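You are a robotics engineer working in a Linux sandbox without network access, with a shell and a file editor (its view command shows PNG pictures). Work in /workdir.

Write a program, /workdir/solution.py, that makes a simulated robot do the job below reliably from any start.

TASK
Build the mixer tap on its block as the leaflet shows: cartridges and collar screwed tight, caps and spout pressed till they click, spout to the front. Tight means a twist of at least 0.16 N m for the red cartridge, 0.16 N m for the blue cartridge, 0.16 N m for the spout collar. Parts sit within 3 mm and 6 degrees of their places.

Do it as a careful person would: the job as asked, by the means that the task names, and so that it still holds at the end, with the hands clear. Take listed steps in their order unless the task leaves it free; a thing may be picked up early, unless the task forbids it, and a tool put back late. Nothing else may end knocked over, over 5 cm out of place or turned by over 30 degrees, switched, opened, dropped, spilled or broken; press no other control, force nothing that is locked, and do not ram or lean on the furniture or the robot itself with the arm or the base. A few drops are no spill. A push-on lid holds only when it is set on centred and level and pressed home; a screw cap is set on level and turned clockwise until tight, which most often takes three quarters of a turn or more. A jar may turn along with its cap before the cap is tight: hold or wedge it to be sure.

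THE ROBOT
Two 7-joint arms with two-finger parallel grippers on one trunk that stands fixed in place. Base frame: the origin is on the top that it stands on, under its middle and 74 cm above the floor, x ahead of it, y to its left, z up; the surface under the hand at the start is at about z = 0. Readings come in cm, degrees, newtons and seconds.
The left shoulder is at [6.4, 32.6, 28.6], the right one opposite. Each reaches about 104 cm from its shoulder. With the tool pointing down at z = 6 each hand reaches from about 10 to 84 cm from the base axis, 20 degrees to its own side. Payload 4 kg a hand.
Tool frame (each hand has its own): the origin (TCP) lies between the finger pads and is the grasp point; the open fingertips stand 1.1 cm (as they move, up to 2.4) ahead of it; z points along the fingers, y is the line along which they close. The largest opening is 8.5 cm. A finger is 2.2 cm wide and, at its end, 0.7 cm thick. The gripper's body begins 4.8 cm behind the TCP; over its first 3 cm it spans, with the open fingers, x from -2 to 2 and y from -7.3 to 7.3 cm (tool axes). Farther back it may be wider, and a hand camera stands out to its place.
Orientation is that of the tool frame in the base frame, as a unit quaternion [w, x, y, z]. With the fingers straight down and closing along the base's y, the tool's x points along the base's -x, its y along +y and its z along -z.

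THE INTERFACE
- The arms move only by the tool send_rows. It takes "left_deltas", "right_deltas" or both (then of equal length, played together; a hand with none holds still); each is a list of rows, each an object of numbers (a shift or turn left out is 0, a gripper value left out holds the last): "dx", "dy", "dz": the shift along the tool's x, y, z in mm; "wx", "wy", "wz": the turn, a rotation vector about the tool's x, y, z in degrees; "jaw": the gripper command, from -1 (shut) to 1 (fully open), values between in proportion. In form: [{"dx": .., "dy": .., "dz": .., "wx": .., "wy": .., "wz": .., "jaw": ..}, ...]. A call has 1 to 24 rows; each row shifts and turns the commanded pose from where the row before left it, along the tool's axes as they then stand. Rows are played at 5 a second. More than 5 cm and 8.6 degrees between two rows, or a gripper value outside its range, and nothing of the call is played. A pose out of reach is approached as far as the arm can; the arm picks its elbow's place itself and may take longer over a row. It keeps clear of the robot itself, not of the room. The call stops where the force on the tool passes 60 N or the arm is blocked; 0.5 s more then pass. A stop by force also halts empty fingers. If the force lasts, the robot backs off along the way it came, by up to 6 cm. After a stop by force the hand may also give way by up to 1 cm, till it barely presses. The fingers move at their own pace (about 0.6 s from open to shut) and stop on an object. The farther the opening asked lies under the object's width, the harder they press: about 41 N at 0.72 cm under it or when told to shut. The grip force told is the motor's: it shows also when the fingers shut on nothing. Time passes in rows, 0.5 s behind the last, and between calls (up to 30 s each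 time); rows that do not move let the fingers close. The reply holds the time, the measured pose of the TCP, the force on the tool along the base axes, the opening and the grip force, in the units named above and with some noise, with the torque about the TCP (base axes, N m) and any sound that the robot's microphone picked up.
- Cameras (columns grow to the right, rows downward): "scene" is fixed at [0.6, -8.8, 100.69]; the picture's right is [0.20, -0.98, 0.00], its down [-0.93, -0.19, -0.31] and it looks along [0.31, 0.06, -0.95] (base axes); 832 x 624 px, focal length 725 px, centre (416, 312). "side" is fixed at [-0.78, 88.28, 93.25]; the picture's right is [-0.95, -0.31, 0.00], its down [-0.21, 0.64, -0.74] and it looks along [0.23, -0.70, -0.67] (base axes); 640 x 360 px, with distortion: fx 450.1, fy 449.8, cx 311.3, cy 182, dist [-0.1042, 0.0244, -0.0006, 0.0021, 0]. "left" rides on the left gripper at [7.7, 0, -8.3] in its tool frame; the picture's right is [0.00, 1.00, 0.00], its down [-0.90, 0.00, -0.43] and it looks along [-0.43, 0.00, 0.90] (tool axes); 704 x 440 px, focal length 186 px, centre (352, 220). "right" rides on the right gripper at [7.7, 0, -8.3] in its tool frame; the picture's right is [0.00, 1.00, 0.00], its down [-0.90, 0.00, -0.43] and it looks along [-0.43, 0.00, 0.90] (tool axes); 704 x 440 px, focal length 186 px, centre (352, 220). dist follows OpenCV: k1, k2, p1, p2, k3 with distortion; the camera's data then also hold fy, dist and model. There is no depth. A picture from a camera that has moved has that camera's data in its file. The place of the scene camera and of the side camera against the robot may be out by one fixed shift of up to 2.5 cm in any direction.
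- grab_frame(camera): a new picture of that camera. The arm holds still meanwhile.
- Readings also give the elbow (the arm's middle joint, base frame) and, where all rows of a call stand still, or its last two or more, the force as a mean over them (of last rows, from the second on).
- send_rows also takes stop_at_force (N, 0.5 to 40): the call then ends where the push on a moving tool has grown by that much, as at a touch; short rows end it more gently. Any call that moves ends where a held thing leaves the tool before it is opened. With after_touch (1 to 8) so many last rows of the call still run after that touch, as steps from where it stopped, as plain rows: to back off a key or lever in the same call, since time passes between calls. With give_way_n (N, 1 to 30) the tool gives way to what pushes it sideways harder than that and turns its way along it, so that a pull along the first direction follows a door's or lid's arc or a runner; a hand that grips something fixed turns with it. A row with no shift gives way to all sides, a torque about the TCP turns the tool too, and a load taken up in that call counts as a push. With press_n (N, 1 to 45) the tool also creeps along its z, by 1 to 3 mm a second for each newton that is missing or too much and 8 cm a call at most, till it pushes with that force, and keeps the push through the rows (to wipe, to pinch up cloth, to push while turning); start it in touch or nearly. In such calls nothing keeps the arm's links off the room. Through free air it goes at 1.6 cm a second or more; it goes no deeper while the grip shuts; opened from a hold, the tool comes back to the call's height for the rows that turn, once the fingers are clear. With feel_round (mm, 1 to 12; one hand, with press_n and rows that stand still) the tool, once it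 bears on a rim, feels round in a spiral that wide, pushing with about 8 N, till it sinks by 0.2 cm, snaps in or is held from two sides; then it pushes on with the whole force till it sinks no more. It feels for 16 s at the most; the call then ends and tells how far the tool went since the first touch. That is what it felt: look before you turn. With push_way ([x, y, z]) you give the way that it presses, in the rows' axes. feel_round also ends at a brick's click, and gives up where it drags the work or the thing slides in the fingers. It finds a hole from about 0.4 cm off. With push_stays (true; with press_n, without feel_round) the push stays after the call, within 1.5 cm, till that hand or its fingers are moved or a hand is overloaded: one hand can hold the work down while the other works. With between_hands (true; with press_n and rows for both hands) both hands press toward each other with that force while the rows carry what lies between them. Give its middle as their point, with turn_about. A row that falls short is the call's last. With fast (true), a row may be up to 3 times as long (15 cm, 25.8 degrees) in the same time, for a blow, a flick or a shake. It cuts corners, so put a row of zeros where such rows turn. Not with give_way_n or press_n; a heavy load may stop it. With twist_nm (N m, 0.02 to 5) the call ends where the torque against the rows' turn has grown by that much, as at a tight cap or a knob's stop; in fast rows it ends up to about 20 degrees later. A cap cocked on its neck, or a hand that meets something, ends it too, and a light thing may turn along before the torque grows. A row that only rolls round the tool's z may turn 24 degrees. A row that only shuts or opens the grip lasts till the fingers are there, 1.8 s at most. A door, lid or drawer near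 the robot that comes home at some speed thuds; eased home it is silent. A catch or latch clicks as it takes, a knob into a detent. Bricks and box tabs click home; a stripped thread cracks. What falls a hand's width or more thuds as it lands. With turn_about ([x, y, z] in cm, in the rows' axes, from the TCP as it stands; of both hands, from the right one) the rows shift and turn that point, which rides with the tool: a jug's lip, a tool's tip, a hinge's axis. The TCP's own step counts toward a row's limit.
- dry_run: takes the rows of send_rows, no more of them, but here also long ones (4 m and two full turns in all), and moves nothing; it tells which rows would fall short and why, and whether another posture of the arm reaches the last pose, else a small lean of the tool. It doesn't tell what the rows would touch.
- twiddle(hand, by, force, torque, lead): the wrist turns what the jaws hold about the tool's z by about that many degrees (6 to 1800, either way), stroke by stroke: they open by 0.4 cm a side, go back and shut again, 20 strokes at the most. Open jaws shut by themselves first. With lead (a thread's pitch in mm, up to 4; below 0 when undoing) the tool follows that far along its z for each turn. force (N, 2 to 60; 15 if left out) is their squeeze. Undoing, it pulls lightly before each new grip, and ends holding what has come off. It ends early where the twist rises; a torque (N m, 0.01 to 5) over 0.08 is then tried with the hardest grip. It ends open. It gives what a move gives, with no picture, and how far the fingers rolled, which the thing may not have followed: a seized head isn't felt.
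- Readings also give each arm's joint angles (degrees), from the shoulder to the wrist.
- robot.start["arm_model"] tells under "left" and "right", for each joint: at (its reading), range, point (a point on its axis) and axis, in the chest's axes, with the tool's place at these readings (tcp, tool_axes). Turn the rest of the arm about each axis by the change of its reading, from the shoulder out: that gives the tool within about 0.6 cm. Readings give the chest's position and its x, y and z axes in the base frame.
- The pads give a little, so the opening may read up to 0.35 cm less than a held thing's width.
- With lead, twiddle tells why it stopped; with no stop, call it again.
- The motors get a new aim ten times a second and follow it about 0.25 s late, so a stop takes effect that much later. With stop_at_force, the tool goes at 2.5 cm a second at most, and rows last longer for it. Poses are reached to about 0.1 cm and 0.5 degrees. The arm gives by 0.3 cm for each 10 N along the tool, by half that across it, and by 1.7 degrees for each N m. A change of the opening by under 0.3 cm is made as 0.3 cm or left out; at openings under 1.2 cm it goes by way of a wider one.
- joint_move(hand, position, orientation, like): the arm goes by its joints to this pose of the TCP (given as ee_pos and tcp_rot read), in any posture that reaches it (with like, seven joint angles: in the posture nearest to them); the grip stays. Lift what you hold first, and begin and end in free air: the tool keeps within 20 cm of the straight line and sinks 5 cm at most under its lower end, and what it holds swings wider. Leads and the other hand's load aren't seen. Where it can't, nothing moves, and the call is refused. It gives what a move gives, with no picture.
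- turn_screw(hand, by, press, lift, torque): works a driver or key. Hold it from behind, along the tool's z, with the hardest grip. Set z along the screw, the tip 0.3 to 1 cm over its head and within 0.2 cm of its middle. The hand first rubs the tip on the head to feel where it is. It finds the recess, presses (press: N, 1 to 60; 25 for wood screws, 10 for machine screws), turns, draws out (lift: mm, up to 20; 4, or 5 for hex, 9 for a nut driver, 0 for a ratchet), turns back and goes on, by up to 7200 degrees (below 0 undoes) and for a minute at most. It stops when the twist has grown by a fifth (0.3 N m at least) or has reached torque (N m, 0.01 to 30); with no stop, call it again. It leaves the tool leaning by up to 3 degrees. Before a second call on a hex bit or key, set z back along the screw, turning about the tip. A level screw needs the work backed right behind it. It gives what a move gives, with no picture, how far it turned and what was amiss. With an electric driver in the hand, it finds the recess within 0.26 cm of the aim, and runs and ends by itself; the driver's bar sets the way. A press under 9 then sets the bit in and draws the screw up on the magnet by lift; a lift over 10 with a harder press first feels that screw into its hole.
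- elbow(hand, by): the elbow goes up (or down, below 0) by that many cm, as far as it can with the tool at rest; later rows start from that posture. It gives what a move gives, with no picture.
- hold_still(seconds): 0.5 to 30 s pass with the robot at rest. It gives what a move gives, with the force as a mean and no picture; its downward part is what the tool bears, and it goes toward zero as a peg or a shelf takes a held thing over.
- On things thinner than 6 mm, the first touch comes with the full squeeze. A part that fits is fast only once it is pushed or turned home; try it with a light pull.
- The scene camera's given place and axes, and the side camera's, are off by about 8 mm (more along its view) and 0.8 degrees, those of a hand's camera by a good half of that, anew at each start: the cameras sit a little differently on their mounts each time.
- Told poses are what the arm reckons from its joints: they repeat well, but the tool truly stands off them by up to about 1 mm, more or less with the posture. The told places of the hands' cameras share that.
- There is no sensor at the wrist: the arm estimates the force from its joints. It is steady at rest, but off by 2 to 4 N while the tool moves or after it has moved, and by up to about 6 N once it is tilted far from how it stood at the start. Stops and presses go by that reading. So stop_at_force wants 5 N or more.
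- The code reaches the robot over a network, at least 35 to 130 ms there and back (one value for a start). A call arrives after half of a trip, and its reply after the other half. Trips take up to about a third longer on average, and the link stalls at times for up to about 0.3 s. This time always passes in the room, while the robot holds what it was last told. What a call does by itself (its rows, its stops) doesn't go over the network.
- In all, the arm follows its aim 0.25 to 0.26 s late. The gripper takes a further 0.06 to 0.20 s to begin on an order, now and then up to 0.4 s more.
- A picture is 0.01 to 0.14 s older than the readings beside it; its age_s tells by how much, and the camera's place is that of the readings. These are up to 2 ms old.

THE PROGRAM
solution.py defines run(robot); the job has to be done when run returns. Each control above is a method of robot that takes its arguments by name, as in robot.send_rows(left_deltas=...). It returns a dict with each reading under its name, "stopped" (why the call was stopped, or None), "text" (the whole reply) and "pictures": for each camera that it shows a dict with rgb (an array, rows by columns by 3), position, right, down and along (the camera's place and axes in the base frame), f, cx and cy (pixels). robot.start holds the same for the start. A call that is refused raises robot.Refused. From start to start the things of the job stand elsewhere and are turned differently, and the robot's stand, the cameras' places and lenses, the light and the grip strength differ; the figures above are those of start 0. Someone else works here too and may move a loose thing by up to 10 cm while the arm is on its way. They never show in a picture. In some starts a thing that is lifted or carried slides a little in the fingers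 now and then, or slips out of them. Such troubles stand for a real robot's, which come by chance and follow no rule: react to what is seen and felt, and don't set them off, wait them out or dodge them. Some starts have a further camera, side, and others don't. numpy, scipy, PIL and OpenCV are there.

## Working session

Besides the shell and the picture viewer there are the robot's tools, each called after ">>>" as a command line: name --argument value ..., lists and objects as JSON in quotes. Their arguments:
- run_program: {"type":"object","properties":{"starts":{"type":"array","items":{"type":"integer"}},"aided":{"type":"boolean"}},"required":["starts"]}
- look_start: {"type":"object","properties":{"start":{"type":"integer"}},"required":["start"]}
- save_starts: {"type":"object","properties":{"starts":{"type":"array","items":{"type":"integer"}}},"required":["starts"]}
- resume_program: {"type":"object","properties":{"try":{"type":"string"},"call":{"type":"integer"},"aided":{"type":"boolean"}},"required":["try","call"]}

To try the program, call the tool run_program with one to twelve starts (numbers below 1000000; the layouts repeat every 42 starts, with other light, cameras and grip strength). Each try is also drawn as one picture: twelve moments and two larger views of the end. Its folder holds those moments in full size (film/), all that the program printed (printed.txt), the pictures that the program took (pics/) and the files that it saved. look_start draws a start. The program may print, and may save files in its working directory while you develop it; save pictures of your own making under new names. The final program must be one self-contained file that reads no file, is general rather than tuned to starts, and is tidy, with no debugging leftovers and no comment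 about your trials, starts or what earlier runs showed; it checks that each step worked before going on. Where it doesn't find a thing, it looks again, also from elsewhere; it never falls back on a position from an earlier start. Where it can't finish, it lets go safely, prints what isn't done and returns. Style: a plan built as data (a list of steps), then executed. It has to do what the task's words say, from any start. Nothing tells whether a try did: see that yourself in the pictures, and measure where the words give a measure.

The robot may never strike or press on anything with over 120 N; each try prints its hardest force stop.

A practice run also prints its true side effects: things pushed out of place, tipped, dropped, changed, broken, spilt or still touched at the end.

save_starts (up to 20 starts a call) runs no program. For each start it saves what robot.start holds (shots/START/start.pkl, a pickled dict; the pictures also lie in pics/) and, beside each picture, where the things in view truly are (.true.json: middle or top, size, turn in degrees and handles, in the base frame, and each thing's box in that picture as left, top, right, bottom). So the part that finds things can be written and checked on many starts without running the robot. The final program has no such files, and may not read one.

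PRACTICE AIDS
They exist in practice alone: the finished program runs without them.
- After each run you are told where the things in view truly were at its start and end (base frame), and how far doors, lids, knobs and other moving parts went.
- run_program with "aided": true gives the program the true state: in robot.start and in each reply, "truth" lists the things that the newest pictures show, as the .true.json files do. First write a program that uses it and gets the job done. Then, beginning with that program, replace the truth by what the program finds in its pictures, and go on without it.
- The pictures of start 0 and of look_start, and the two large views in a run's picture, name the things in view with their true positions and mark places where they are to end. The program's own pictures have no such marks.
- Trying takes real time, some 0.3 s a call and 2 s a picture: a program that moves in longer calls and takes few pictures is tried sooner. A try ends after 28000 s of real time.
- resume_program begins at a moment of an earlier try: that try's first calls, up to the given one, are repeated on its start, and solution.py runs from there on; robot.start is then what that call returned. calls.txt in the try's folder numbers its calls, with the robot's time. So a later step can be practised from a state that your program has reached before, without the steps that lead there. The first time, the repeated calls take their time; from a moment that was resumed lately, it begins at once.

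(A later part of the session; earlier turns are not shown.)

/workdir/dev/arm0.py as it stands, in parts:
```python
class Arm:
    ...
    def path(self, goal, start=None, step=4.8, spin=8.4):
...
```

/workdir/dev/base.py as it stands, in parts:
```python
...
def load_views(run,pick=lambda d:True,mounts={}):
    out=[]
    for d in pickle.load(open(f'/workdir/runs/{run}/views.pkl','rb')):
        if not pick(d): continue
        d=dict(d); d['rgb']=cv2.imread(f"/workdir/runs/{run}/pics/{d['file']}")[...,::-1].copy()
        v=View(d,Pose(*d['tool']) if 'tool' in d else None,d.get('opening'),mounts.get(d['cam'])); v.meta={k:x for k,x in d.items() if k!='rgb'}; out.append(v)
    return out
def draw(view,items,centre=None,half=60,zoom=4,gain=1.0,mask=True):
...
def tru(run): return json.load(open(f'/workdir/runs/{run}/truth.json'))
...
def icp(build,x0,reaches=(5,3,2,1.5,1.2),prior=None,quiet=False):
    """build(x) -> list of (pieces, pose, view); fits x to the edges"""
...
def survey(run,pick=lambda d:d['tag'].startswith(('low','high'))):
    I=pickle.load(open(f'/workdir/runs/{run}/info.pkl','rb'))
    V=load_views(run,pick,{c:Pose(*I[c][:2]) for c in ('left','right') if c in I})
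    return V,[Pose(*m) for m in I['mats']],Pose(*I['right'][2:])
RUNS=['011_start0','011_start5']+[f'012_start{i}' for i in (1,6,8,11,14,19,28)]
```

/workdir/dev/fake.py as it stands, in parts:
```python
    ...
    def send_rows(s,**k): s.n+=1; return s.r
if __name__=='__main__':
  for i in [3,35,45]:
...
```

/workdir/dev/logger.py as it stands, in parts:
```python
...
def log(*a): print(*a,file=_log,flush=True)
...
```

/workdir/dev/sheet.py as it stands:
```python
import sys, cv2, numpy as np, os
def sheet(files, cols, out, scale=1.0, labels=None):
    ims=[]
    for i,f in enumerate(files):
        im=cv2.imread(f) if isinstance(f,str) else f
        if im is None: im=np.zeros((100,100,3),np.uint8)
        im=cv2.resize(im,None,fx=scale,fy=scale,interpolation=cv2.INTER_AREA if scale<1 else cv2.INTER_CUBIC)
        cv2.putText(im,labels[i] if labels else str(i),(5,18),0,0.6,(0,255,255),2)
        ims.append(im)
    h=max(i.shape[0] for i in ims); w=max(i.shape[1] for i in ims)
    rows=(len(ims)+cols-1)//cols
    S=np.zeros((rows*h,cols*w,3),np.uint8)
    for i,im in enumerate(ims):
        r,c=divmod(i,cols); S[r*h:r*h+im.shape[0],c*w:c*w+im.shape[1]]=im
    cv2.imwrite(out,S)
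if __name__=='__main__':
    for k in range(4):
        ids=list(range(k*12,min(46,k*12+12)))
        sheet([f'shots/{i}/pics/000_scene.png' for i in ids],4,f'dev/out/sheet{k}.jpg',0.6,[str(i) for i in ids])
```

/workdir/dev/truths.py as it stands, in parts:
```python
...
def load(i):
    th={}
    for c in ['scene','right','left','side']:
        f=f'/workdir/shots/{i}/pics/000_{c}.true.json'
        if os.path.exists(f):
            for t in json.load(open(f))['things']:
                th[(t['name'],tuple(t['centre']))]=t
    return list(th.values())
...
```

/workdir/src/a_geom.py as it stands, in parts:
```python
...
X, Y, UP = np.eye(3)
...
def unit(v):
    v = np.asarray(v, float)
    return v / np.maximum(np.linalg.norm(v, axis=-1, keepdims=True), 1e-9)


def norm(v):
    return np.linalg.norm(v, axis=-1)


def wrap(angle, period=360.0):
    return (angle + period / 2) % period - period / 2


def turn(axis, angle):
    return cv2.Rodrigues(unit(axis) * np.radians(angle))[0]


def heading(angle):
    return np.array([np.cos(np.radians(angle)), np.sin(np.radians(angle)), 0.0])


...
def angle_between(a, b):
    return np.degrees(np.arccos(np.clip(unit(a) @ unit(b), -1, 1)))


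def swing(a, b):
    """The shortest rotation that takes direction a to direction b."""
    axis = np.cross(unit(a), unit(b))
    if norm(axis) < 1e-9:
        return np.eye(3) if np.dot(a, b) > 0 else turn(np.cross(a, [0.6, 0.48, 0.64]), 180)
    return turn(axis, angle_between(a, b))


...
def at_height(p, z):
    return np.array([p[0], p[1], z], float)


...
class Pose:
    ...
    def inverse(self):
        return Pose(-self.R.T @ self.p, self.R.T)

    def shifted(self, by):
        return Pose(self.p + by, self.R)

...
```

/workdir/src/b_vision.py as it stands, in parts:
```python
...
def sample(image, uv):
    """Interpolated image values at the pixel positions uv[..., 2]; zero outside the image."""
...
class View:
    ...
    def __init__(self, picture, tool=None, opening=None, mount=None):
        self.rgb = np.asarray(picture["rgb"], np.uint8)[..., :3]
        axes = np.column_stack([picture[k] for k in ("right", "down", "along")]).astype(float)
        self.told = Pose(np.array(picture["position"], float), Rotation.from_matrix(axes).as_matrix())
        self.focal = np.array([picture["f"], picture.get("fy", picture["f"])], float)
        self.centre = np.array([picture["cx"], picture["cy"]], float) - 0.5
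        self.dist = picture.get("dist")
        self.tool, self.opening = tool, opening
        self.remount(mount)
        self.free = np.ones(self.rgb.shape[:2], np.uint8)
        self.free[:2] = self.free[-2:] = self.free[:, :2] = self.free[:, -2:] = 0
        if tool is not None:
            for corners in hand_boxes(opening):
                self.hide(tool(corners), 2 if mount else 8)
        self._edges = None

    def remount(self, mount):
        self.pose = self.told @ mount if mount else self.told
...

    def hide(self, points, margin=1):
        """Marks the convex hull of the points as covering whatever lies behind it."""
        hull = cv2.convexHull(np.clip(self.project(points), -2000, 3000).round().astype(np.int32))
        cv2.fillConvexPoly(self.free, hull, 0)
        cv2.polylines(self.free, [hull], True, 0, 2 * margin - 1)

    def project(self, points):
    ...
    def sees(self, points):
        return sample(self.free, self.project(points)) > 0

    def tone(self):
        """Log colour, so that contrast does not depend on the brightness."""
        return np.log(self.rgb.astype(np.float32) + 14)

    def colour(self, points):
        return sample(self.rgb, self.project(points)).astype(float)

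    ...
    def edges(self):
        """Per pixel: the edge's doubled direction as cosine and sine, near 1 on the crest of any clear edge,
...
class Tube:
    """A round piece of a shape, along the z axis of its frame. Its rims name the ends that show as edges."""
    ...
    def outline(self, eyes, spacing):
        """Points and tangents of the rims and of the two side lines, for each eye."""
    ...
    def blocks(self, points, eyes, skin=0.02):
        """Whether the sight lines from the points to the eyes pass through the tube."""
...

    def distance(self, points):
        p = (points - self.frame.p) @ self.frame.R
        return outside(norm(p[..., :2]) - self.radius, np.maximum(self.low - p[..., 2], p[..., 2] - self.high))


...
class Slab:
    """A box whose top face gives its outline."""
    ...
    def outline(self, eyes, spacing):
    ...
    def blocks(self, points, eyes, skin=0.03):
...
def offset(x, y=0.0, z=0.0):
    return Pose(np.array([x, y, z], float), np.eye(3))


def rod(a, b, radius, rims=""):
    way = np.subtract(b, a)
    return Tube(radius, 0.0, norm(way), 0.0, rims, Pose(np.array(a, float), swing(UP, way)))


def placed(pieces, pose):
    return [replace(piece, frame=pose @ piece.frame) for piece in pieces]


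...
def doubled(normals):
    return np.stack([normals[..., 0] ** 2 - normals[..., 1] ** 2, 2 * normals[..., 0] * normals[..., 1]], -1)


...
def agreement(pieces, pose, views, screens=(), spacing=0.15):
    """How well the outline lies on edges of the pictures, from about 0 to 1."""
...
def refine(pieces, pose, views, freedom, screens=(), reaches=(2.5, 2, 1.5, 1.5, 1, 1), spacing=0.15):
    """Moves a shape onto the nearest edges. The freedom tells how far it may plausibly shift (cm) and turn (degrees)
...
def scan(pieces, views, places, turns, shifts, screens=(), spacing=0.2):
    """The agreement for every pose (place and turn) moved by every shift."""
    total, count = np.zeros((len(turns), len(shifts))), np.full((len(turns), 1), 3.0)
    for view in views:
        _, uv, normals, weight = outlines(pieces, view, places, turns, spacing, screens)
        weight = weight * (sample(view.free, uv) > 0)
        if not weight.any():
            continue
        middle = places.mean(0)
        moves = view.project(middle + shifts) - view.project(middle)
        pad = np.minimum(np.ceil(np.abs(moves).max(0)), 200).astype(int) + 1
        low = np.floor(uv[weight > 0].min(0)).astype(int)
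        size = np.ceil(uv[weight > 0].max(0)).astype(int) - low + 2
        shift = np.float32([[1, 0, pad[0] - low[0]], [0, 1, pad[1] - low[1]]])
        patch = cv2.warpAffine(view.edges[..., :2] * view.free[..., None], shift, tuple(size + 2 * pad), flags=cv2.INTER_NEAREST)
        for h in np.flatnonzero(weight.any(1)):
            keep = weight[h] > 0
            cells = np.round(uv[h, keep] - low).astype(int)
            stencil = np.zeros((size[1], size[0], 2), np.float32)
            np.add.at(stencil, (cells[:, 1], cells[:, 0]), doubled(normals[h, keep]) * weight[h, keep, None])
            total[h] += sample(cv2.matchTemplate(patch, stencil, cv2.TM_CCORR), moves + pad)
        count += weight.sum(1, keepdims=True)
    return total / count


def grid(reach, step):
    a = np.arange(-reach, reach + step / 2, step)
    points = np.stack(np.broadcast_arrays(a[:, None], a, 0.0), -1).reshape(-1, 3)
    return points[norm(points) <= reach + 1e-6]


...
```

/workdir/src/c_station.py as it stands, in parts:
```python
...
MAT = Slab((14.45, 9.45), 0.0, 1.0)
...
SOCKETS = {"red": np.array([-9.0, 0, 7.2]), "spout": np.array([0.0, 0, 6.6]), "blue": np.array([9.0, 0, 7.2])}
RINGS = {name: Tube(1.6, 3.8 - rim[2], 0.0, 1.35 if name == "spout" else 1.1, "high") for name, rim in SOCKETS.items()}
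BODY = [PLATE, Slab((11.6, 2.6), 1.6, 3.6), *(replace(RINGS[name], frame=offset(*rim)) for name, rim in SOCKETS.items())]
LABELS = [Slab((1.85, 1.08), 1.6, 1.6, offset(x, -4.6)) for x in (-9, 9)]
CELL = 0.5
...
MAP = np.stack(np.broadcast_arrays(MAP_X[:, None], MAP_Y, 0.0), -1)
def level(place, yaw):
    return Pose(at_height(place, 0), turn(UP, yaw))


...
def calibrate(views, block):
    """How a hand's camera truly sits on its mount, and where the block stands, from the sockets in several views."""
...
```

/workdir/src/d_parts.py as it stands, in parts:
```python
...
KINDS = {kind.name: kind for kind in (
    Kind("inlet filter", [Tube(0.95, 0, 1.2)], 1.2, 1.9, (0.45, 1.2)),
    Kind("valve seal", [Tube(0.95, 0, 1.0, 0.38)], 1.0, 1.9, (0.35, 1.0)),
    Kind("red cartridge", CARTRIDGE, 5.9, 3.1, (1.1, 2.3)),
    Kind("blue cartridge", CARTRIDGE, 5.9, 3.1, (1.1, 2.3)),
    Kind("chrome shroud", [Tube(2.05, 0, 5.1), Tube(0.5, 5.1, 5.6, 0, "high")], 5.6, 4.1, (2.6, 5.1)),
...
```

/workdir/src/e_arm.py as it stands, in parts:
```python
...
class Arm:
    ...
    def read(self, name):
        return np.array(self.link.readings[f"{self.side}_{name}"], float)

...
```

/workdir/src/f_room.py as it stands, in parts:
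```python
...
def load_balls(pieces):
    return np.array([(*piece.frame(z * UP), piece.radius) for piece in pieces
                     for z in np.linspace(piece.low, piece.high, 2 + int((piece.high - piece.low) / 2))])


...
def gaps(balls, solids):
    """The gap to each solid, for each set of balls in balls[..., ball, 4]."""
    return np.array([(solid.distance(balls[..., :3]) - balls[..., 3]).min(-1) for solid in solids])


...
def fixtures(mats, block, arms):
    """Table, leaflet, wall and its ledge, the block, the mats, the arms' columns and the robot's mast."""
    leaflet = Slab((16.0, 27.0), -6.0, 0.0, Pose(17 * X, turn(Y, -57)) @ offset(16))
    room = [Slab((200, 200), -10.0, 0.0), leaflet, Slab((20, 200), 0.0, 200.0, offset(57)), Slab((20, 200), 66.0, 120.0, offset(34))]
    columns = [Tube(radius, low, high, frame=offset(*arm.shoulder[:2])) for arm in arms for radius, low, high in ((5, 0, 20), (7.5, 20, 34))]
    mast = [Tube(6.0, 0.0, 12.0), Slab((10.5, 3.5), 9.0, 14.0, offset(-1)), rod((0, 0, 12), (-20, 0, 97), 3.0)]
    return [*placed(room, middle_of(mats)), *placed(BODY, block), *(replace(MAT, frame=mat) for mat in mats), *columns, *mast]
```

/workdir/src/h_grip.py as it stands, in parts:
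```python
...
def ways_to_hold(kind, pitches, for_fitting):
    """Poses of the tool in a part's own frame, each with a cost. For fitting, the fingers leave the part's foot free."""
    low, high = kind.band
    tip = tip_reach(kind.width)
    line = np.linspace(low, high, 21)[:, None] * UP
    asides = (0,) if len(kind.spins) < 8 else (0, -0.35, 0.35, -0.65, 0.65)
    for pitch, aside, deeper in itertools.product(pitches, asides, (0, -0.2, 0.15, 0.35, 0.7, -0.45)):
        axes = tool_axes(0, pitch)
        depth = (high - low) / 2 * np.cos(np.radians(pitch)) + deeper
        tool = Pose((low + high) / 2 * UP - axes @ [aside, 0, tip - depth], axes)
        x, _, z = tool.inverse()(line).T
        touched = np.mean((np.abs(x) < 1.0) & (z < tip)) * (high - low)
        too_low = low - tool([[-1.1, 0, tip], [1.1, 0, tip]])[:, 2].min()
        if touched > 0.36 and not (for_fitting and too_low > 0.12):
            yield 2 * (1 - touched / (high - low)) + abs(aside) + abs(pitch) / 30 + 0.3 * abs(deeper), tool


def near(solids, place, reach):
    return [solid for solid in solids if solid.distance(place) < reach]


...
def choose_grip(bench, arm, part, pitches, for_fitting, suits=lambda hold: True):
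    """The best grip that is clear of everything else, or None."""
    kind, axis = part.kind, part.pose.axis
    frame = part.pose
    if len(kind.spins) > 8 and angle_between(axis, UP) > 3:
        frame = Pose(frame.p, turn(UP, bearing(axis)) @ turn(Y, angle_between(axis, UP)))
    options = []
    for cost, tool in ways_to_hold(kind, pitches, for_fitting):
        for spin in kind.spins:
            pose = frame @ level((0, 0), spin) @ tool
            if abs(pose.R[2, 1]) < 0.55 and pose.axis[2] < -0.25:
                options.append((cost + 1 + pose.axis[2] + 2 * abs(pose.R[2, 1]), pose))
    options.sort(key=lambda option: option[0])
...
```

View /workdir/dev/out/ls.png

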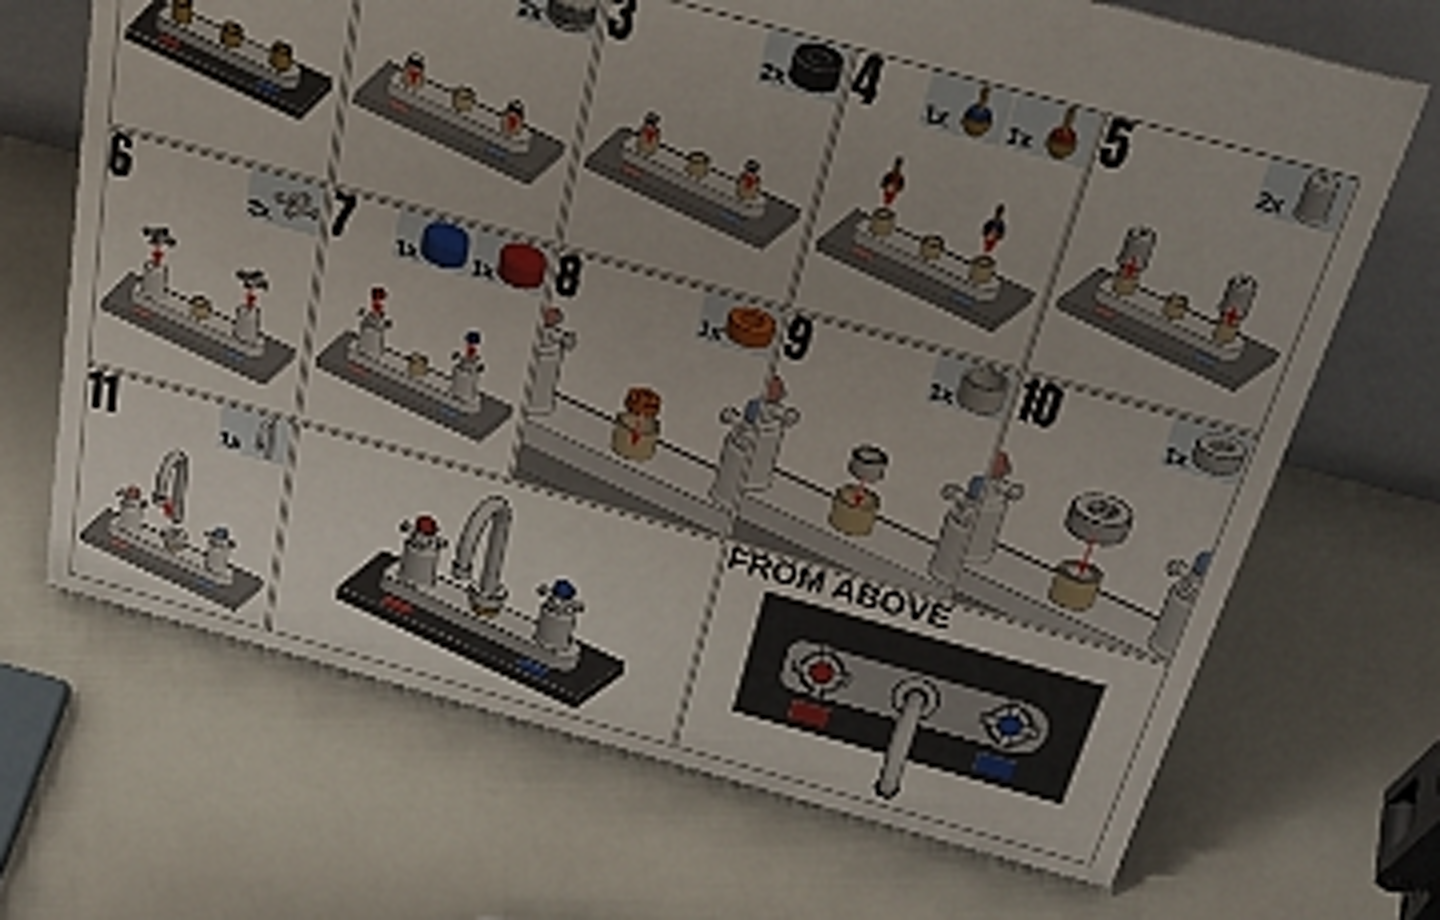

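```bash
cd /workdir; cat >> dev/base.py <<'E'
def run_mounts(run):
    V=load_views(run,lambda d:d['tag']=='calib'); T=[t for t in tru(run) if t['name']=='mixer body'][0]; M={}
    f=f'/workdir/runs/{run}/mounts.pkl'
    if os.path.exists(f): return {c:Pose(*m) for c,m in pickle.load(open(f,'rb')).items()}
    for c in ('left','right'):
        W=[v for v in V if v.meta['cam']==c]
        if W: M[c]=calibrate(W,level(T['centre'],T['yaw']))[0]
    pickle.dump({c:(m.p,m.R) for c,m in M.items()},open(f,'wb')); return M
def tpose(t): return Pose(np.array([*t['centre'][:2],t['foot_top_z'][0]]),turn(UP,t['yaw']))
E
python3 - <<'E'
exec(open('/workdir/dev/base.py').read())
ims=[]
for run,names in (('021_start13',['blue cartridge','chrome shroud','cross handle']),):
    M=run_mounts(run)
    for name in names:
        V=load_views(run,lambda d:d['tag'] in('near '+name,'over '+name+'.','left '+name+'.'),M)
        for v in [V[0],V[1],V[2],V[-1]]:
            t=min((t for t in v.meta['truth'] if t['name']==name),key=lambda t:norm(np.array(t['centre'])-v.eye)); P=tpose(t)
            ims.append(draw(v,[(KINDS[name].pieces,P)],np.array(t['centre']),55,4,1.4,False))
V=load_views('020_start13',lambda d:d['tag'] in('near inlet filter','near valve seal'),run_mounts('020_start13'))
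sheet(ims,4,'dev/out/a.jpg')
E
```

```text
(no output)
```

View /workdir/dev/out/a.jpg

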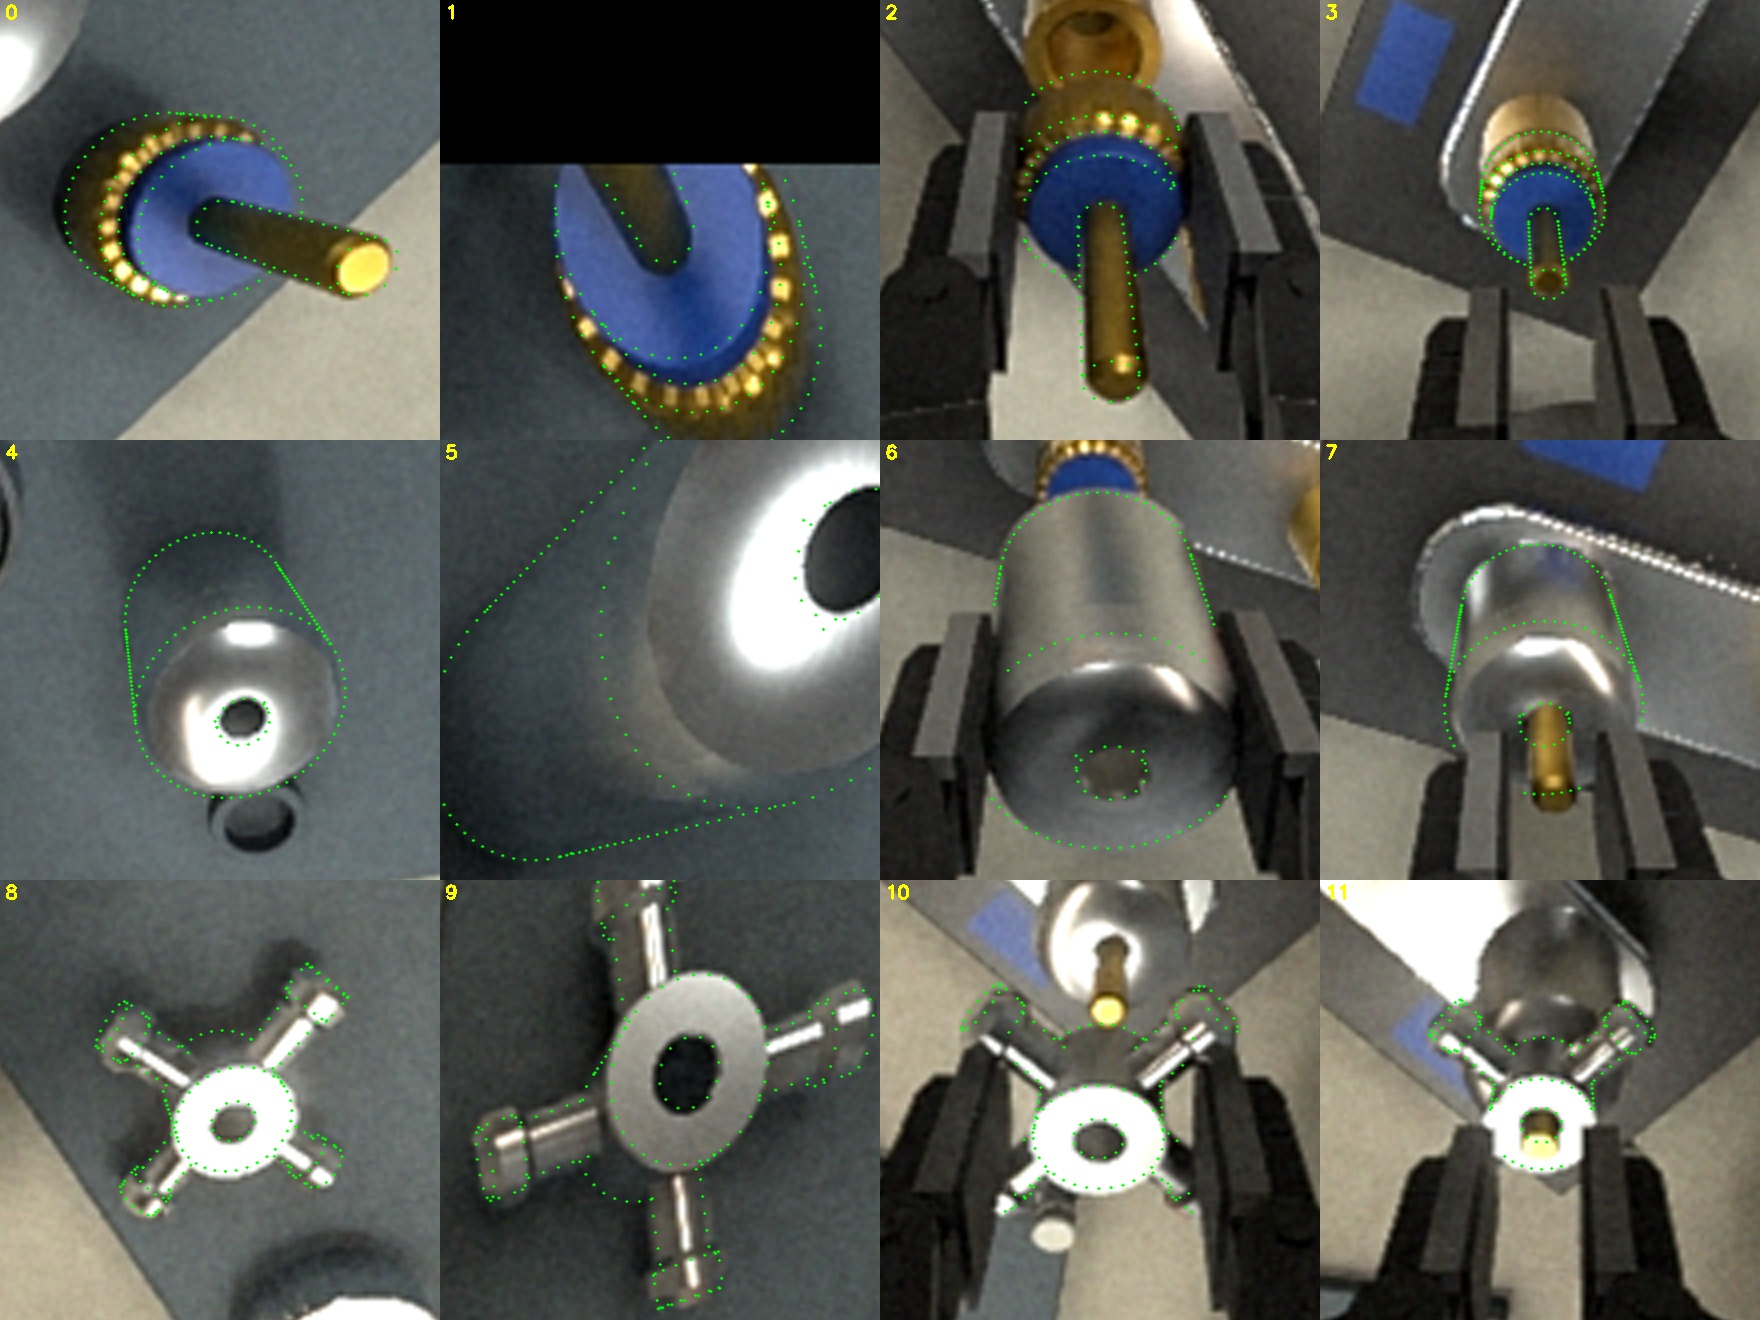

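```bash
cd /workdir; cat > dev/t7.py <<'E'
exec(open('/workdir/dev/base.py').read())
def handle(hr,hz,hb,ar,az,k0,k1,kr):
    ways=[heading(a) for a in range(0,360,90)]
    return [Tube(hr,0,hz,hb),*(rod(hr*w+az*UP,k0*w+az*UP,ar) for w in ways),*(rod(k0*w+az*UP,k1*w+az*UP,kr,'low high') for w in ways)]
MOD={'cartridge':(lambda r,lo,hi,dr,dh,sr,sh:[Tube(r,lo,hi),Tube(dr,hi,dh),Tube(sr,dh,sh)],[1.5,.85,2.3,1.25,2.8,.34,5.8]),
'chrome shroud':(lambda r,hi,tr,th,b:[Tube(r,0,hi,0,'low'),Tube(tr,hi,th,b,'high')],[2.05,5.2,1.75,5.6,.42]),
'cross handle':(handle,[1.05,1.8,.42,.35,.9,2.25,2.75,.47]),
'index cap':(lambda r,hi:[Tube(r,0,hi)],[1.05,1.1]),
'inlet filter':(lambda r,hi:[Tube(r,0,hi)],[.95,1.2]),
'valve seal':(lambda r,hi,b:[Tube(r,0,hi,b)],[.95,1,.38]),
'spout seal':(lambda r,hi,b:[Tube(r,0,hi,b)],[1.2,1,.55]),
'spout bush':(lambda r,hi,b:[Tube(r,0,hi,b)],[1.2,1.6,.95]),
'spout collar':(lambda r,hi,tr,b:[Tube(r,0,hi,0,'low'),Tube(tr,hi,1.9,b,'high')],[2.1,1.7,2.0,.95])}
D=[]
for run in ('011_start0','012_start1','012_start8'):
    V,mats,_=survey(run); D.append((V,tru(run)))
ims=[]
for name,(f,x0) in MOD.items():
    items=[]
    for V,T in D:
        for t in T:
            if name in t['name'] and t['tilt']==0:
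                c=np.array(t['centre']); W=sorted((v for v in V if v.sees(c) and any(u['centre']==t['centre'] for u in v.meta['truth'])),key=lambda v:norm(v.eye-c))[:4]
                if W: items.append((tpose(t),W))
    items=items[:4]; n=len(x0)
    def build(x): return [(f(*x[:n]),P.shifted([*x[n+2*k:n+2*k+2],0]),v) for k,(P,W) in enumerate(items) for v in W]
    x=icp(build,x0+[0,0]*len(items),(2,1.5,1.5,1.2),np.array([.15]*n+[.1,.1]*len(items)),quiet=True)
    print(name,x[:n],'shift',np.abs(x[n:]).max().round(2),'agree',np.mean([agreement(p,P,[v]) for p,P,v in build(x)]).round(2))
    ims+=[draw(v,[(p,P)],P(UP),24,5,1.4,False) for p,P,v in (build(x)[1],build(x)[-2])]
sheet(ims,6,'dev/out/a.jpg')
E
time python3 dev/t7.py
```

```text
cartridge [1.5  1.02 2.33 1.23 2.86 0.36 5.86] shift 0.09 agree 0.49
chrome shroud [2.05 5.2  1.79 5.52 0.44] shift 0.05 agree 0.38
cross handle [1.1  1.81 0.38 0.31 0.91 2.24 2.7  0.49] shift 0.11 agree 0.25
index cap [1.   1.14] shift 0.06 agree 0.64
inlet filter [0.92 1.14] shift 0.14 agree 0.45
valve seal [0.93 0.98 0.38] shift 0.1 agree 0.56
spout seal [1.2  0.97 0.54] shift 0.03 agree 0.68
spout bush [1.23 1.58 0.88] shift 0.05 agree 0.53
spout collar [2.08 1.69 2.1  1.  ] shift 0.04 agree 0.55
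real	0m14.987s
user	0m14.502s
sys	0m0.448s
```

View /workdir/dev/out/a.jpg

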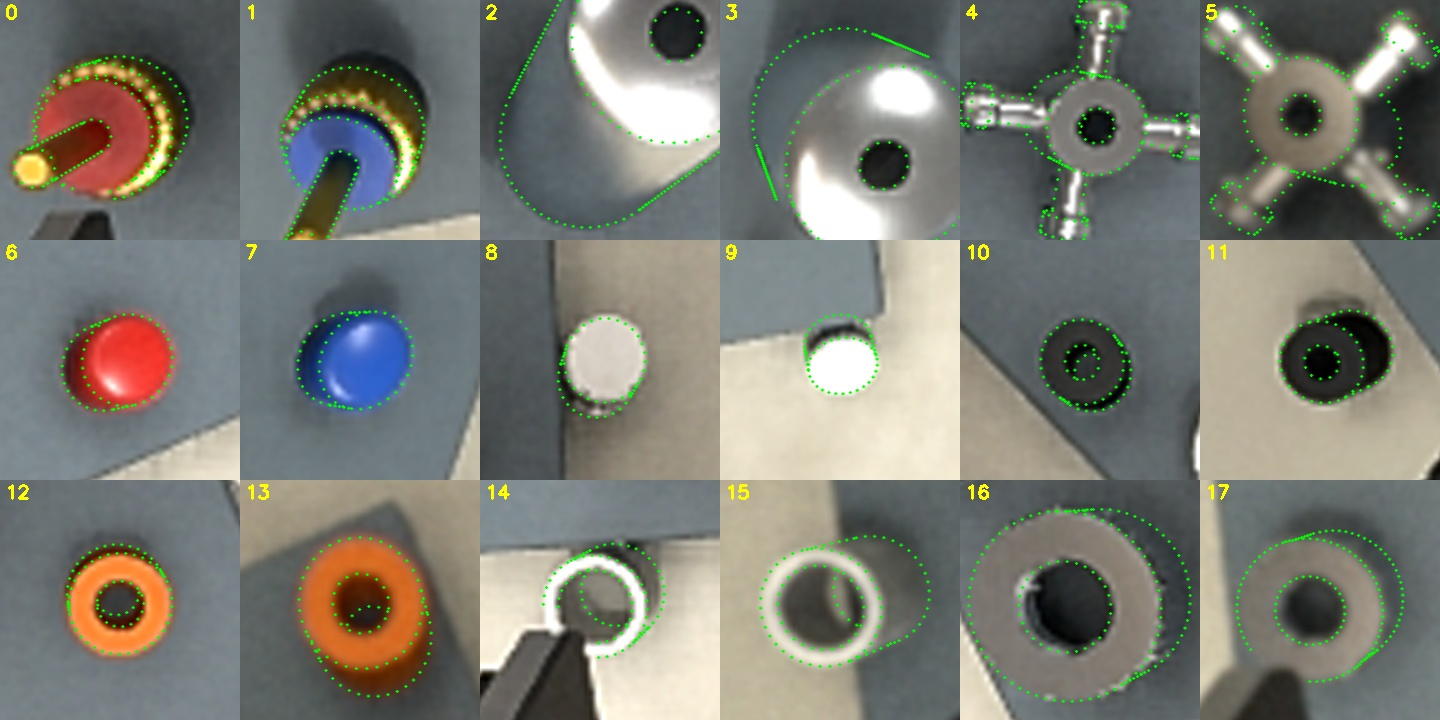

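```bash
cd /workdir; cat > src/d_parts.py <<'E'


# ----------------------------------------------------------------------------------------------
# The parts. Each shape stands on the origin of its frame.
# ----------------------------------------------------------------------------------------------

@dataclass(eq=False)
class Kind:
    name: str
    count: int
    pieces: list
    paint: str            # the colour of its first piece
    height: float
    width: float          # the opening with which the fingers hold it
    band: tuple           # the heights between which they hold it
    reversible: bool = False
    spins: tuple = tuple(range(0, 360, 10))

    @property
    def round(self):
        return len(self.spins) > 4

    @property
    def radius(self):
        return max(norm(piece.frame(piece.high * UP)[:2]) + piece.radius * abs(piece.frame.axis[2]) for piece in self.pieces)


def spout_pieces(stem=11.0, bend=5.17, radius=0.92):
    arch = [[bend - bend * np.cos(a), 0, stem + bend * np.sin(a)] for a in np.linspace(0, np.pi, 11)]
    return [Tube(radius, 3.0, stem, 0, ""), Tube(radius, 0, 3.0, 0, ""), *(rod(a, b, radius) for a, b in zip(arch, arch[1:])),
            Tube(radius, 9.55, stem, 0, "", offset(2 * bend)), Tube(1.08, 8.0, 9.55, 0, "low high", offset(2 * bend))]


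def handle_pieces():
    ways = [heading(a) for a in range(0, 360, 90)]
    return [Tube(1.1, 0, 1.8, 0.4), *(rod(1.1 * way + 0.9 * UP, 2.25 * way + 0.9 * UP, 0.32) for way in ways),
            *(rod(2.25 * way + 0.9 * UP, 2.72 * way + 0.9 * UP, 0.49, "low high") for way in ways)]


CARTRIDGE = [Tube(1.23, 2.33, 2.86), Tube(0.93, 0, 0.95), Tube(1.51, 0.95, 2.33), Tube(0.36, 2.86, 5.87)]
KINDS = {kind.name: kind for kind in (
    Kind("inlet filter", 2, [Tube(0.93, 0, 1.17)], "light", 1.2, 1.9, (0.45, 1.2), True),
    Kind("valve seal", 2, [Tube(0.94, 0, 0.99, 0.38)], "black", 1.0, 1.9, (0.35, 1.0), True),
    Kind("red cartridge", 1, CARTRIDGE, "red", 5.9, 3.05, (1.1, 2.3)),
    Kind("blue cartridge", 1, CARTRIDGE, "blue", 5.9, 3.05, (1.1, 2.3)),
    Kind("chrome shroud", 2, [Tube(2.05, 0, 5.2, 0, "low"), Tube(1.8, 5.2, 5.55, 0.44, "high")], "grey", 5.6, 4.1, (2.6, 5.1)),
    Kind("cross handle", 2, handle_pieces(), "grey", 1.8, 3.35, (0.25, 1.4), True, (45, 135, 225, 315)),
    Kind("red index cap", 1, [Tube(1.02, 0, 1.15)], "red", 1.3, 2.1, (0.3, 1.1)),
    Kind("blue index cap", 1, [Tube(1.02, 0, 1.15)], "blue", 1.3, 2.1, (0.3, 1.1)),
    Kind("spout seal", 1, [Tube(1.2, 0, 0.99, 0.54)], "orange", 1.0, 2.4, (0.35, 1.0), True),
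    Kind("spout bush", 1, [Tube(1.21, 0, 1.59, 0.9)], "light", 1.6, 2.4, (0.7, 1.6), True),
    Kind("spout collar", 1, [Tube(2.1, 1.4, 1.9, 1.0, "high"), Tube(2.1, 0, 1.4, 1.65, "low")], "grey", 1.9, 4.1, (0.8, 1.9)),
)}
SPOUT = KINDS["spout"] = Kind("spout", 1, spout_pieces(), "grey", 17.1, 1.85, (10.7, 13.0), False, (0, 180))
HOLDER = Tube(1.35, 0.0, 3.0, 0.95)


@dataclass(eq=False)
class Part:
    kind: Kind
    pose: Pose
    merit: float = 0.0
    held: bool = False
    fitted: bool = False

    @property
    def pieces(self):
        return placed(self.kind.pieces, self.pose)

    @property
    def middle(self):
        return self.pose(self.kind.height / 2 * UP)

    @property
    def tilt(self):
        return angle_between(self.pose.axis, UP)
E
cat > src/d_search.py <<'E'


# ----------------------------------------------------------------------------------------------
# Finding the parts
# ----------------------------------------------------------------------------------------------

HUES = {"red": 0.0, "orange": -42.0, "blue": 128.0}


def paint_match(view, points, paint):
    """From -1 to 1: how well the picture's colour at the points suits a paint."""
    r, g, b = np.moveaxis(np.log(view.colour(points) + 14), -1, 0)
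    strength, light = np.hypot(r - g, b - g), (r + g + b) / 3 - view.brightness
    if paint in HUES:
        miss = np.abs(wrap(np.degrees(np.arctan2(b - g, r - g)) - HUES[paint]))
        return np.clip(np.minimum(strength / 0.15 - 2, (24 - miss) / 8), -1, 1)
    match = np.minimum((0.36 - strength) / 0.1, {"black": -(light + 0.75) / 0.2, "light": (light + 1.0) / 0.3, "grey": (light + 1.4) / 0.3}[paint])
    return np.clip(match, -1, 1)


def paint_score(kind, pose, views, screens=()):
    """How well the end of the part's first piece, and its body, show the kind's paint."""
    tube, matches = kind.pieces[0], []
    ring = (max(tube.bore, 0.45 * tube.radius) + tube.radius) / 2 * np.array([heading(a) for a in range(0, 360, 30)])
    for view in views:
        height = pose.inverse()(view.eye)[2]
        points = pose(ring + np.clip(height, tube.low, tube.high) * UP)
        seen = view.sees(points)
        for piece in [*placed(kind.pieces[1:], pose), *screens]:
            seen &= ~piece.blocks(points, view.eye)
        matches += list(paint_match(view, points[seen], kind.paint))
    return np.sum(matches) / (len(matches) + 2)


def merit_of(kind, pose, views, screens=()):
    """How strongly the pictures speak for a part in this pose: by how much of its outline shows, and by its colour."""
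    found = length = 0.0
    for view in views:
        _, uv, normals, weight = outline(kind.pieces, pose, view, 0.15, screens)
        found += 0.15 * weight @ (sample(view.edges, uv)[:, :2] * doubled(normals)).sum(-1)
        length += 0.15 * weight.sum()
    paint = paint_score(kind, pose, views, screens)
    return found / np.sqrt((length + 3) * len(views)) * np.clip(0.6 + 0.8 * paint, 0, 1.4 if kind.paint in HUES else 1)


def ways_to_rest(kind):
    """Turns in which a part may stand, lean on an edge, or lie."""
    step = 30 if kind.height < 2 else 12 if kind.round else 45
    tilts = (14, 27) if not kind.round else (14, 90) if kind.height > 5 else (30, 48, 90)
    turns = [np.eye(3)] + [turn(heading(a), tilt) for tilt in tilts for a in range(0, 180 if tilt == 90 and kind.reversible else 360, step)]
    if not kind.reversible and kind.height < 2:
        turns.append(turn(X, 180))
    return np.array([R @ turn(UP, spin) for R in turns for spin in ((0,) if kind.round else range(0, 90, 13))])


def underside(kind, R):
    """How far under its middle a part's lowest point lies, when it is turned so."""
    pieces = placed(kind.pieces, Pose(-R @ (kind.height / 2 * UP), R))
    return -min(piece.frame(z * UP)[2] - piece.radius * norm(piece.frame.axis[:2]) for piece in pieces for z in (piece.low, piece.high))


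def best_views(views, place, count=4):
    """The nearest views that show a place."""
    around = place + np.array([X, -X, Y, -Y, UP, -UP])
    return sorted((view for view in views if view.sees(around).all() and norm(view.eye - place) < 42), key=lambda view: norm(view.eye - place))[:count]


def settle(kind, pose, views, screens, floors):
    """Refines a part's pose, and sets it square on one of the floors if it nearly stands or lies there."""
    centred = placed(kind.pieces, offset(0, 0, -kind.height / 2))
    pose = refine(centred, pose @ offset(0, 0, kind.height / 2), views, (0.5, 0.5, 0.3, 8, 8, 8), screens, (3, 2.5, 2, 1.5, 1.2), 0.2)
    if kind.reversible and pose.axis[2] < 0:
        pose = Pose(pose.p, pose.R @ turn(X, 180))
    options = [(pose, 0.92)]
    for axis in (UP, -UP, unit(at_height(pose.axis, 0))):
        if angle_between(pose.axis, axis) < 14:
            R = swing(pose.axis, axis) @ pose.R
            floor = min(floors, key=lambda z: abs(z + underside(kind, R) - pose.p[2]))
            rest = Pose(at_height(pose.p, floor + underside(kind, R)), R)
            options.append((refine(centred, rest, views, (0.5, 0.5, 0, 0, 0, 8), screens, (2, 1.5, 1.2, 1)), 1.0))
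    poses = [(pose @ offset(0, 0, -kind.height / 2), trust) for pose, trust in options]
    return max((Part(kind, pose, trust * merit_of(kind, pose, views, screens)) for pose, trust in poses), key=lambda part: part.merit)


def match_kind(kind, place, reach, views, screens, floors):
    """The best pose of this kind of part about a place."""
    turns = ways_to_rest(kind)
    middles = np.array([at_height(place, floors[0] + underside(kind, R)) for R in turns])
    places = middles - kind.height / 2 * turns[:, :, 2]
    shifts = np.vstack([grid(reach, 0.15) + (z - floors[0]) * UP for z in {*floors, np.mean(floors)}])
    scores = scan(kind.pieces, views, places, turns, shifts, screens, 0.25)
    order = np.argsort(-scores.max(1))
    return max((settle(kind, Pose(places[k] + shifts[scores[k].argmax()], turns[k]), views, screens, floors) for k in {0, *order[:3]}),
               key=lambda part: part.merit)


def unexplained(views, known, mats, region):
    """Places in the region at which all views show edges that belong to nothing known, the strongest first."""
    totals, counts = np.zeros((2, 2, *MAP.shape[:2]), np.float32)
    for view in views:
        strength = np.clip(np.sqrt(norm(view.edges[..., 2:])) / 0.06, 0, 1) * norm(view.edges[..., :2])
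        free = view.free.copy()
        for piece in known:
            cv2.fillConvexPoly(free, view.hull(piece.corners()), 0)
        free = cv2.erode(free, np.ones((5, 5), np.uint8))
        for mat, z in itertools.product(mats, (MAT.low, MAT.high)):
            cv2.polylines(strength, [view.hull(replace(MAT, low=z, high=z, frame=mat).corners())], True, 0, 4)
        strength = cv2.GaussianBlur(strength * free, (0, 0), 1.5)
        for k, z in enumerate((1.6, 4.5)):
            uv = view.project(MAP + z * UP)
            weight = sample(free, uv) / norm(MAP + z * UP - view.eye) ** 3
            totals[k] += weight * np.log(cv2.GaussianBlur(sample(strength, uv), (0, 0), 0.7 / CELL) + 0.01)
            counts[k] += weight
    field = (np.exp(totals / (counts + 1e-12)) * (counts > 40.0 ** -3)).max(0) * region(MAP)
    cells = np.argwhere((field == cv2.dilate(field, np.ones((7, 7), np.uint8))) & (field > 0.035))
    return [MAP[tuple(cell)] for cell in sorted(cells, key=lambda cell: -field[tuple(cell)])]


def overlap(a, b):
    return gaps(load_balls(a.pieces) * [1, 1, 1, 0.7], b.pieces).min() < 0


def find_parts(views, wanted, known, mats, region, floors_at):
    """The wanted kinds of parts, as far as the views show them."""
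    found = []
    for place in unexplained(views, known, mats, region)[:12 + 3 * len(wanted)]:
        if any(part.merit > SURE and gaps(np.array([[*place[:2], part.middle[2], 0.7]]), part.pieces).min() < 0 for part in found):
            continue
        close = best_views(views, place + 2 * UP)
        spot = place + 1.7 * UP + grid(2.0, 0.3)
        screens = near(known, place, 14)
        for kind in dict.fromkeys(wanted) if close else ():
            if np.mean([(paint_match(view, spot, kind.paint) > 0.5).sum() > 5 for view in close]) > 0.4:
                found.append(match_kind(kind, place, 0.9 + 0.3 * max(2 * kind.radius, kind.height), close, screens, floors_at(place)))
    chosen, wanted = [], list(wanted)
    for part in sorted(found, key=lambda part: -part.merit):
        if part.merit > FAIR and part.kind in wanted and not any(overlap(part, other) or overlap(other, part) for other in chosen):
            chosen.append(part)
            wanted.remove(part.kind)
    find_parts.found = found
    return chosen


FAIR, SURE = 0.9, 1.8
E
python3 - <<'E'
s=open('src/b_vision.py').read()
s=s.replace('''    def hide(self, points, margin=1):
        """Marks the convex hull of the points as covering whatever lies behind it."""
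        hull = cv2.convexHull(np.clip(self.project(points), -2000, 3000).round().astype(np.int32))
''','''    def hull(self, points):
        """The outline in the picture of the points' convex hull, as far as it lies before the camera."""
        depth = (points - self.eye) @ self.pose.axis - 1.0
        before, behind = depth > 0, depth <= 0
        share = (depth[before, None] / (depth[before, None] - depth[behind]))[..., None]
        cuts = points[before, None] * (1 - share) + points[behind] * share
        uv = self.project(np.vstack([points[before], cuts.reshape(-1, 3)])) if before.any() else np.full((1, 2), -50)
        return cv2.convexHull(uv.round().astype(np.int32))

    def hide(self, points, margin=1):
        """Marks the convex hull of the points as covering whatever lies behind it."""
        hull = self.hull(points)
''')
s=s.replace('''        self._edges = None

    def remount''','''        self.brightness = np.percentile(self.tone().mean(-1)[self.free > 0], 75)
        self._edges = None

    def remount''')
s=s.replace('''    def distance(self, points):
        p = (points - self.frame.p)''','''    def corners(self):
        return self.frame([self.radius * heading(a) + z * UP for a in range(0, 360, 30) for z in (self.low, self.high)])

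    def distance(self, points):
        p = (points - self.frame.p)''')
s=s.replace('''    def distance(self, points):
        x, y, z =''','''    def corners(self):
        return self.frame(list(itertools.product(*((-half, half) for half in self.half), (self.low, self.high))))

    def distance(self, points):
        x, y, z =''')
s=s.replace("        patch = cv2.warpAffine(view.edges[..., :2] * view.free[..., None], shift, tuple(size + 2 * pad), flags=cv2.INTER_NEAREST)\n",
"""        patch, free = (cv2.warpAffine(image, shift, tuple(size + 2 * pad), flags=cv2.INTER_NEAREST) for image in (view.edges, view.free))
        patch = patch[..., :2] * free[..., None]
""")
open('src/b_vision.py','w').write(s)
s=open('src/h_grip.py').read()
s=s.replace("len(kind.spins) < 8","not kind.round").replace("len(kind.spins) > 8","kind.round").replace("asides = (0,) if not kind.round else (0, -0.35, 0.35, -0.65, 0.65)","asides = (0, -0.35, 0.35, -0.65, 0.65) if kind.round else (0,)")
open('src/h_grip.py','w').write(s)
s=open('src/c_station.py').read()
s=s.replace("Slab((11.6, 2.6), 1.6, 3.6)","Slab((11.6, 2.6), 1.6, 4.0)").replace("3.8 - rim[2]","4.0 - rim[2]")
open('src/c_station.py','w').write(s)
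E
cat > dev/t8.py <<'E'
exec(open('/workdir/dev/base.py').read())
def truth_of(V,run):
    T={}
    for v in V:
        for t in v.meta['truth']:
            if t['name'] in KINDS:
                for k in [k for k in T if k[0]==t['name'] and (KINDS[k[0]].count==1 or norm(np.array(k[1])-t['centre'])<11)]: del T[k]
                T[t['name'],tuple(t['centre'])]=t
    return list(T.values())
def scene(run,pick=lambda d:d['tag'].startswith('low')):
    V,mats,block=survey(run,pick)
    mats=[refine([MAT],m,[v for v in V if v.meta['tag'][-1]==str(k)],(1,1,0,0,0,2),reaches=(8,5,3,2,1.5),spacing=.3) for k,m in enumerate(mats)]
    sp=mats[1]@Pose(np.array([11.5,-6,1.]),turn(UP,180))
    known=placed(BODY,block)+placed(SPOUT.pieces+[HOLDER],sp)+[Tube(6,0,30,frame=offset(6.4,y)) for y in (-32.6,32.6)]+[Tube(6,0,12)]+fixtures(mats,block,[])[1:2]
    region=lambda P: np.min([replace(MAT,frame=m).distance(P) for m in mats],0)<12
    floors=lambda p: sorted({float(any(replace(MAT,frame=m).distance(p+d)<=0 for m in mats)) for d in 3.5*np.array([X,-X,Y,-Y])})
    return V,mats,known,region,floors
def report(run,P,T,quiet=False):
    out=[]; used=set(); ok=[]
    for t in T:
        c=[p for p in P if p.kind.name==t['name'] and norm(p.middle-t['centre'])<1.2]
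        if not c:
            f=[p for p in find_parts.found if p.kind.name==t['name'] and norm(p.middle-t['centre'])<1.2]
            out.append(f"MISS {t['name']} t{t['tilt']} {t['centre']} best {max([p.merit for p in f],default=0):.2f}"); continue
        p=c[0]; used.add(p); e=norm(p.middle-t['centre']); dt=abs(p.tilt-min(t['tilt'],180-t['tilt']))
        ok.append(f'{p.merit:.1f}')
        if e>.2 or dt>6: out.append(f"off {t['name']} t{t['tilt']} e{e:.2f} tilt{p.tilt:.0f} m{p.merit:.1f}")
    out+=[f'EXTRA {p.kind.name} {p.middle} tilt{p.tilt:.0f} m{p.merit:.1f}' for p in P if p not in used]
    print(run,len(T),' '.join(ok),*out,sep='\n   ' if out else ' ')
if __name__=='__main__':
  for run in [RUNS[int(a)] for a in sys.argv[1:]]:
    V,mats,known,region,floors=scene(run); t=time.time()
    wanted=[k for k in KINDS.values() if k is not SPOUT for _ in range(k.count)]
    P=find_parts(V,wanted,known,mats,region,floors); print(round(time.time()-t),'s',len(unexplained(V,known,mats,region)),'cands',end=' '); report(run,P,truth_of(V,run))
E
(python3 dev/t8.py 0 1 > /tmp/a.txt 2>&1 & python3 dev/t8.py 2 3 > /tmp/b.txt 2>&1; wait; cat /tmp/a.txt /tmp/b.txt)
```

```text
141 s 61 cands 011_start0
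   15
   1.5 2.2 1.6 1.9 1.1 3.7 2.3 4.0 2.9 2.9 2.6 2.8
   MISS chrome shroud t0 [40.6, 28.2, 3.8] best 1.28
   MISS inlet filter t0 [24.2, -40.5, 1.6] best 0.00
   MISS chrome shroud t0 [25.8, -34.9, 3.8] best 1.04
   off red index cap t0 e0.20 tilt180 m2.9
   off blue index cap t0 e0.20 tilt180 m2.6
   EXTRA chrome shroud [ 40.96 -17.45   2.18] tilt88 m1.6
   EXTRA chrome shroud [44.17 34.87  2.02] tilt98 m1.3
   EXTRA inlet filter [50.06 32.21  0.93] tilt81 m0.9
126 s 52 cands 011_start5
   15
   1.9 1.8 1.6 1.4 1.6 2.1 1.2 1.3 2.8 2.4 1.9 2.6 3.5 2.9 2.7
   off red index cap t0 e0.13 tilt175 m2.6
   off blue index cap t0 e0.25 tilt180 m2.9
148 s 63 cands 012_start1
   15
   1.5 1.6 1.5 2.0 1.1 2.6 3.8 2.9 3.3 2.9 3.2
   MISS valve seal t0 [18.4, 20.5, 1.5] best 0.00
   MISS chrome shroud t0 [22.7, 18.7, 3.8] best 0.96
   MISS cross handle t13 [48.1, -28.3, 1.2] best 1.18
   MISS spout bush t90 [40.1, 32.5, 1.2] best 1.60
   off red index cap t0 e0.21 tilt180 m2.9
   EXTRA spout bush [ 40.4  -17.41   1.47] tilt41 m1.7
   EXTRA valve seal [17.9  -2.06  1.03] tilt51 m1.4
   EXTRA chrome shroud [43.5  32.99  3.05] tilt99 m1.3
   EXTRA cross handle [ 32.24 -17.42   1.52] tilt37 m1.3
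141 s 61 cands 012_start6
   15
   1.6 1.7 1.5 1.2 3.1 2.9 3.8 2.8 1.9 2.8 2.5
   MISS inlet filter t90 [43.7, 40.8, 0.9] best 0.78
   MISS valve seal t0 [26.0, 40.7, 1.5] best 0.00
   MISS chrome shroud t0 [32.4, 32.2, 3.8] best 0.89
   MISS chrome shroud t0 [33.1, -29.5, 3.8] best 1.05
   off red index cap t0 e0.22 tilt180 m2.8
   EXTRA chrome shroud [ 34.94 -16.93   2.31] tilt103 m1.3
   EXTRA chrome shroud [ 39.84 -13.11   2.05] tilt90 m1.3
   EXTRA valve seal [ 20.43 -11.01   1.02] tilt50 m1.1
```

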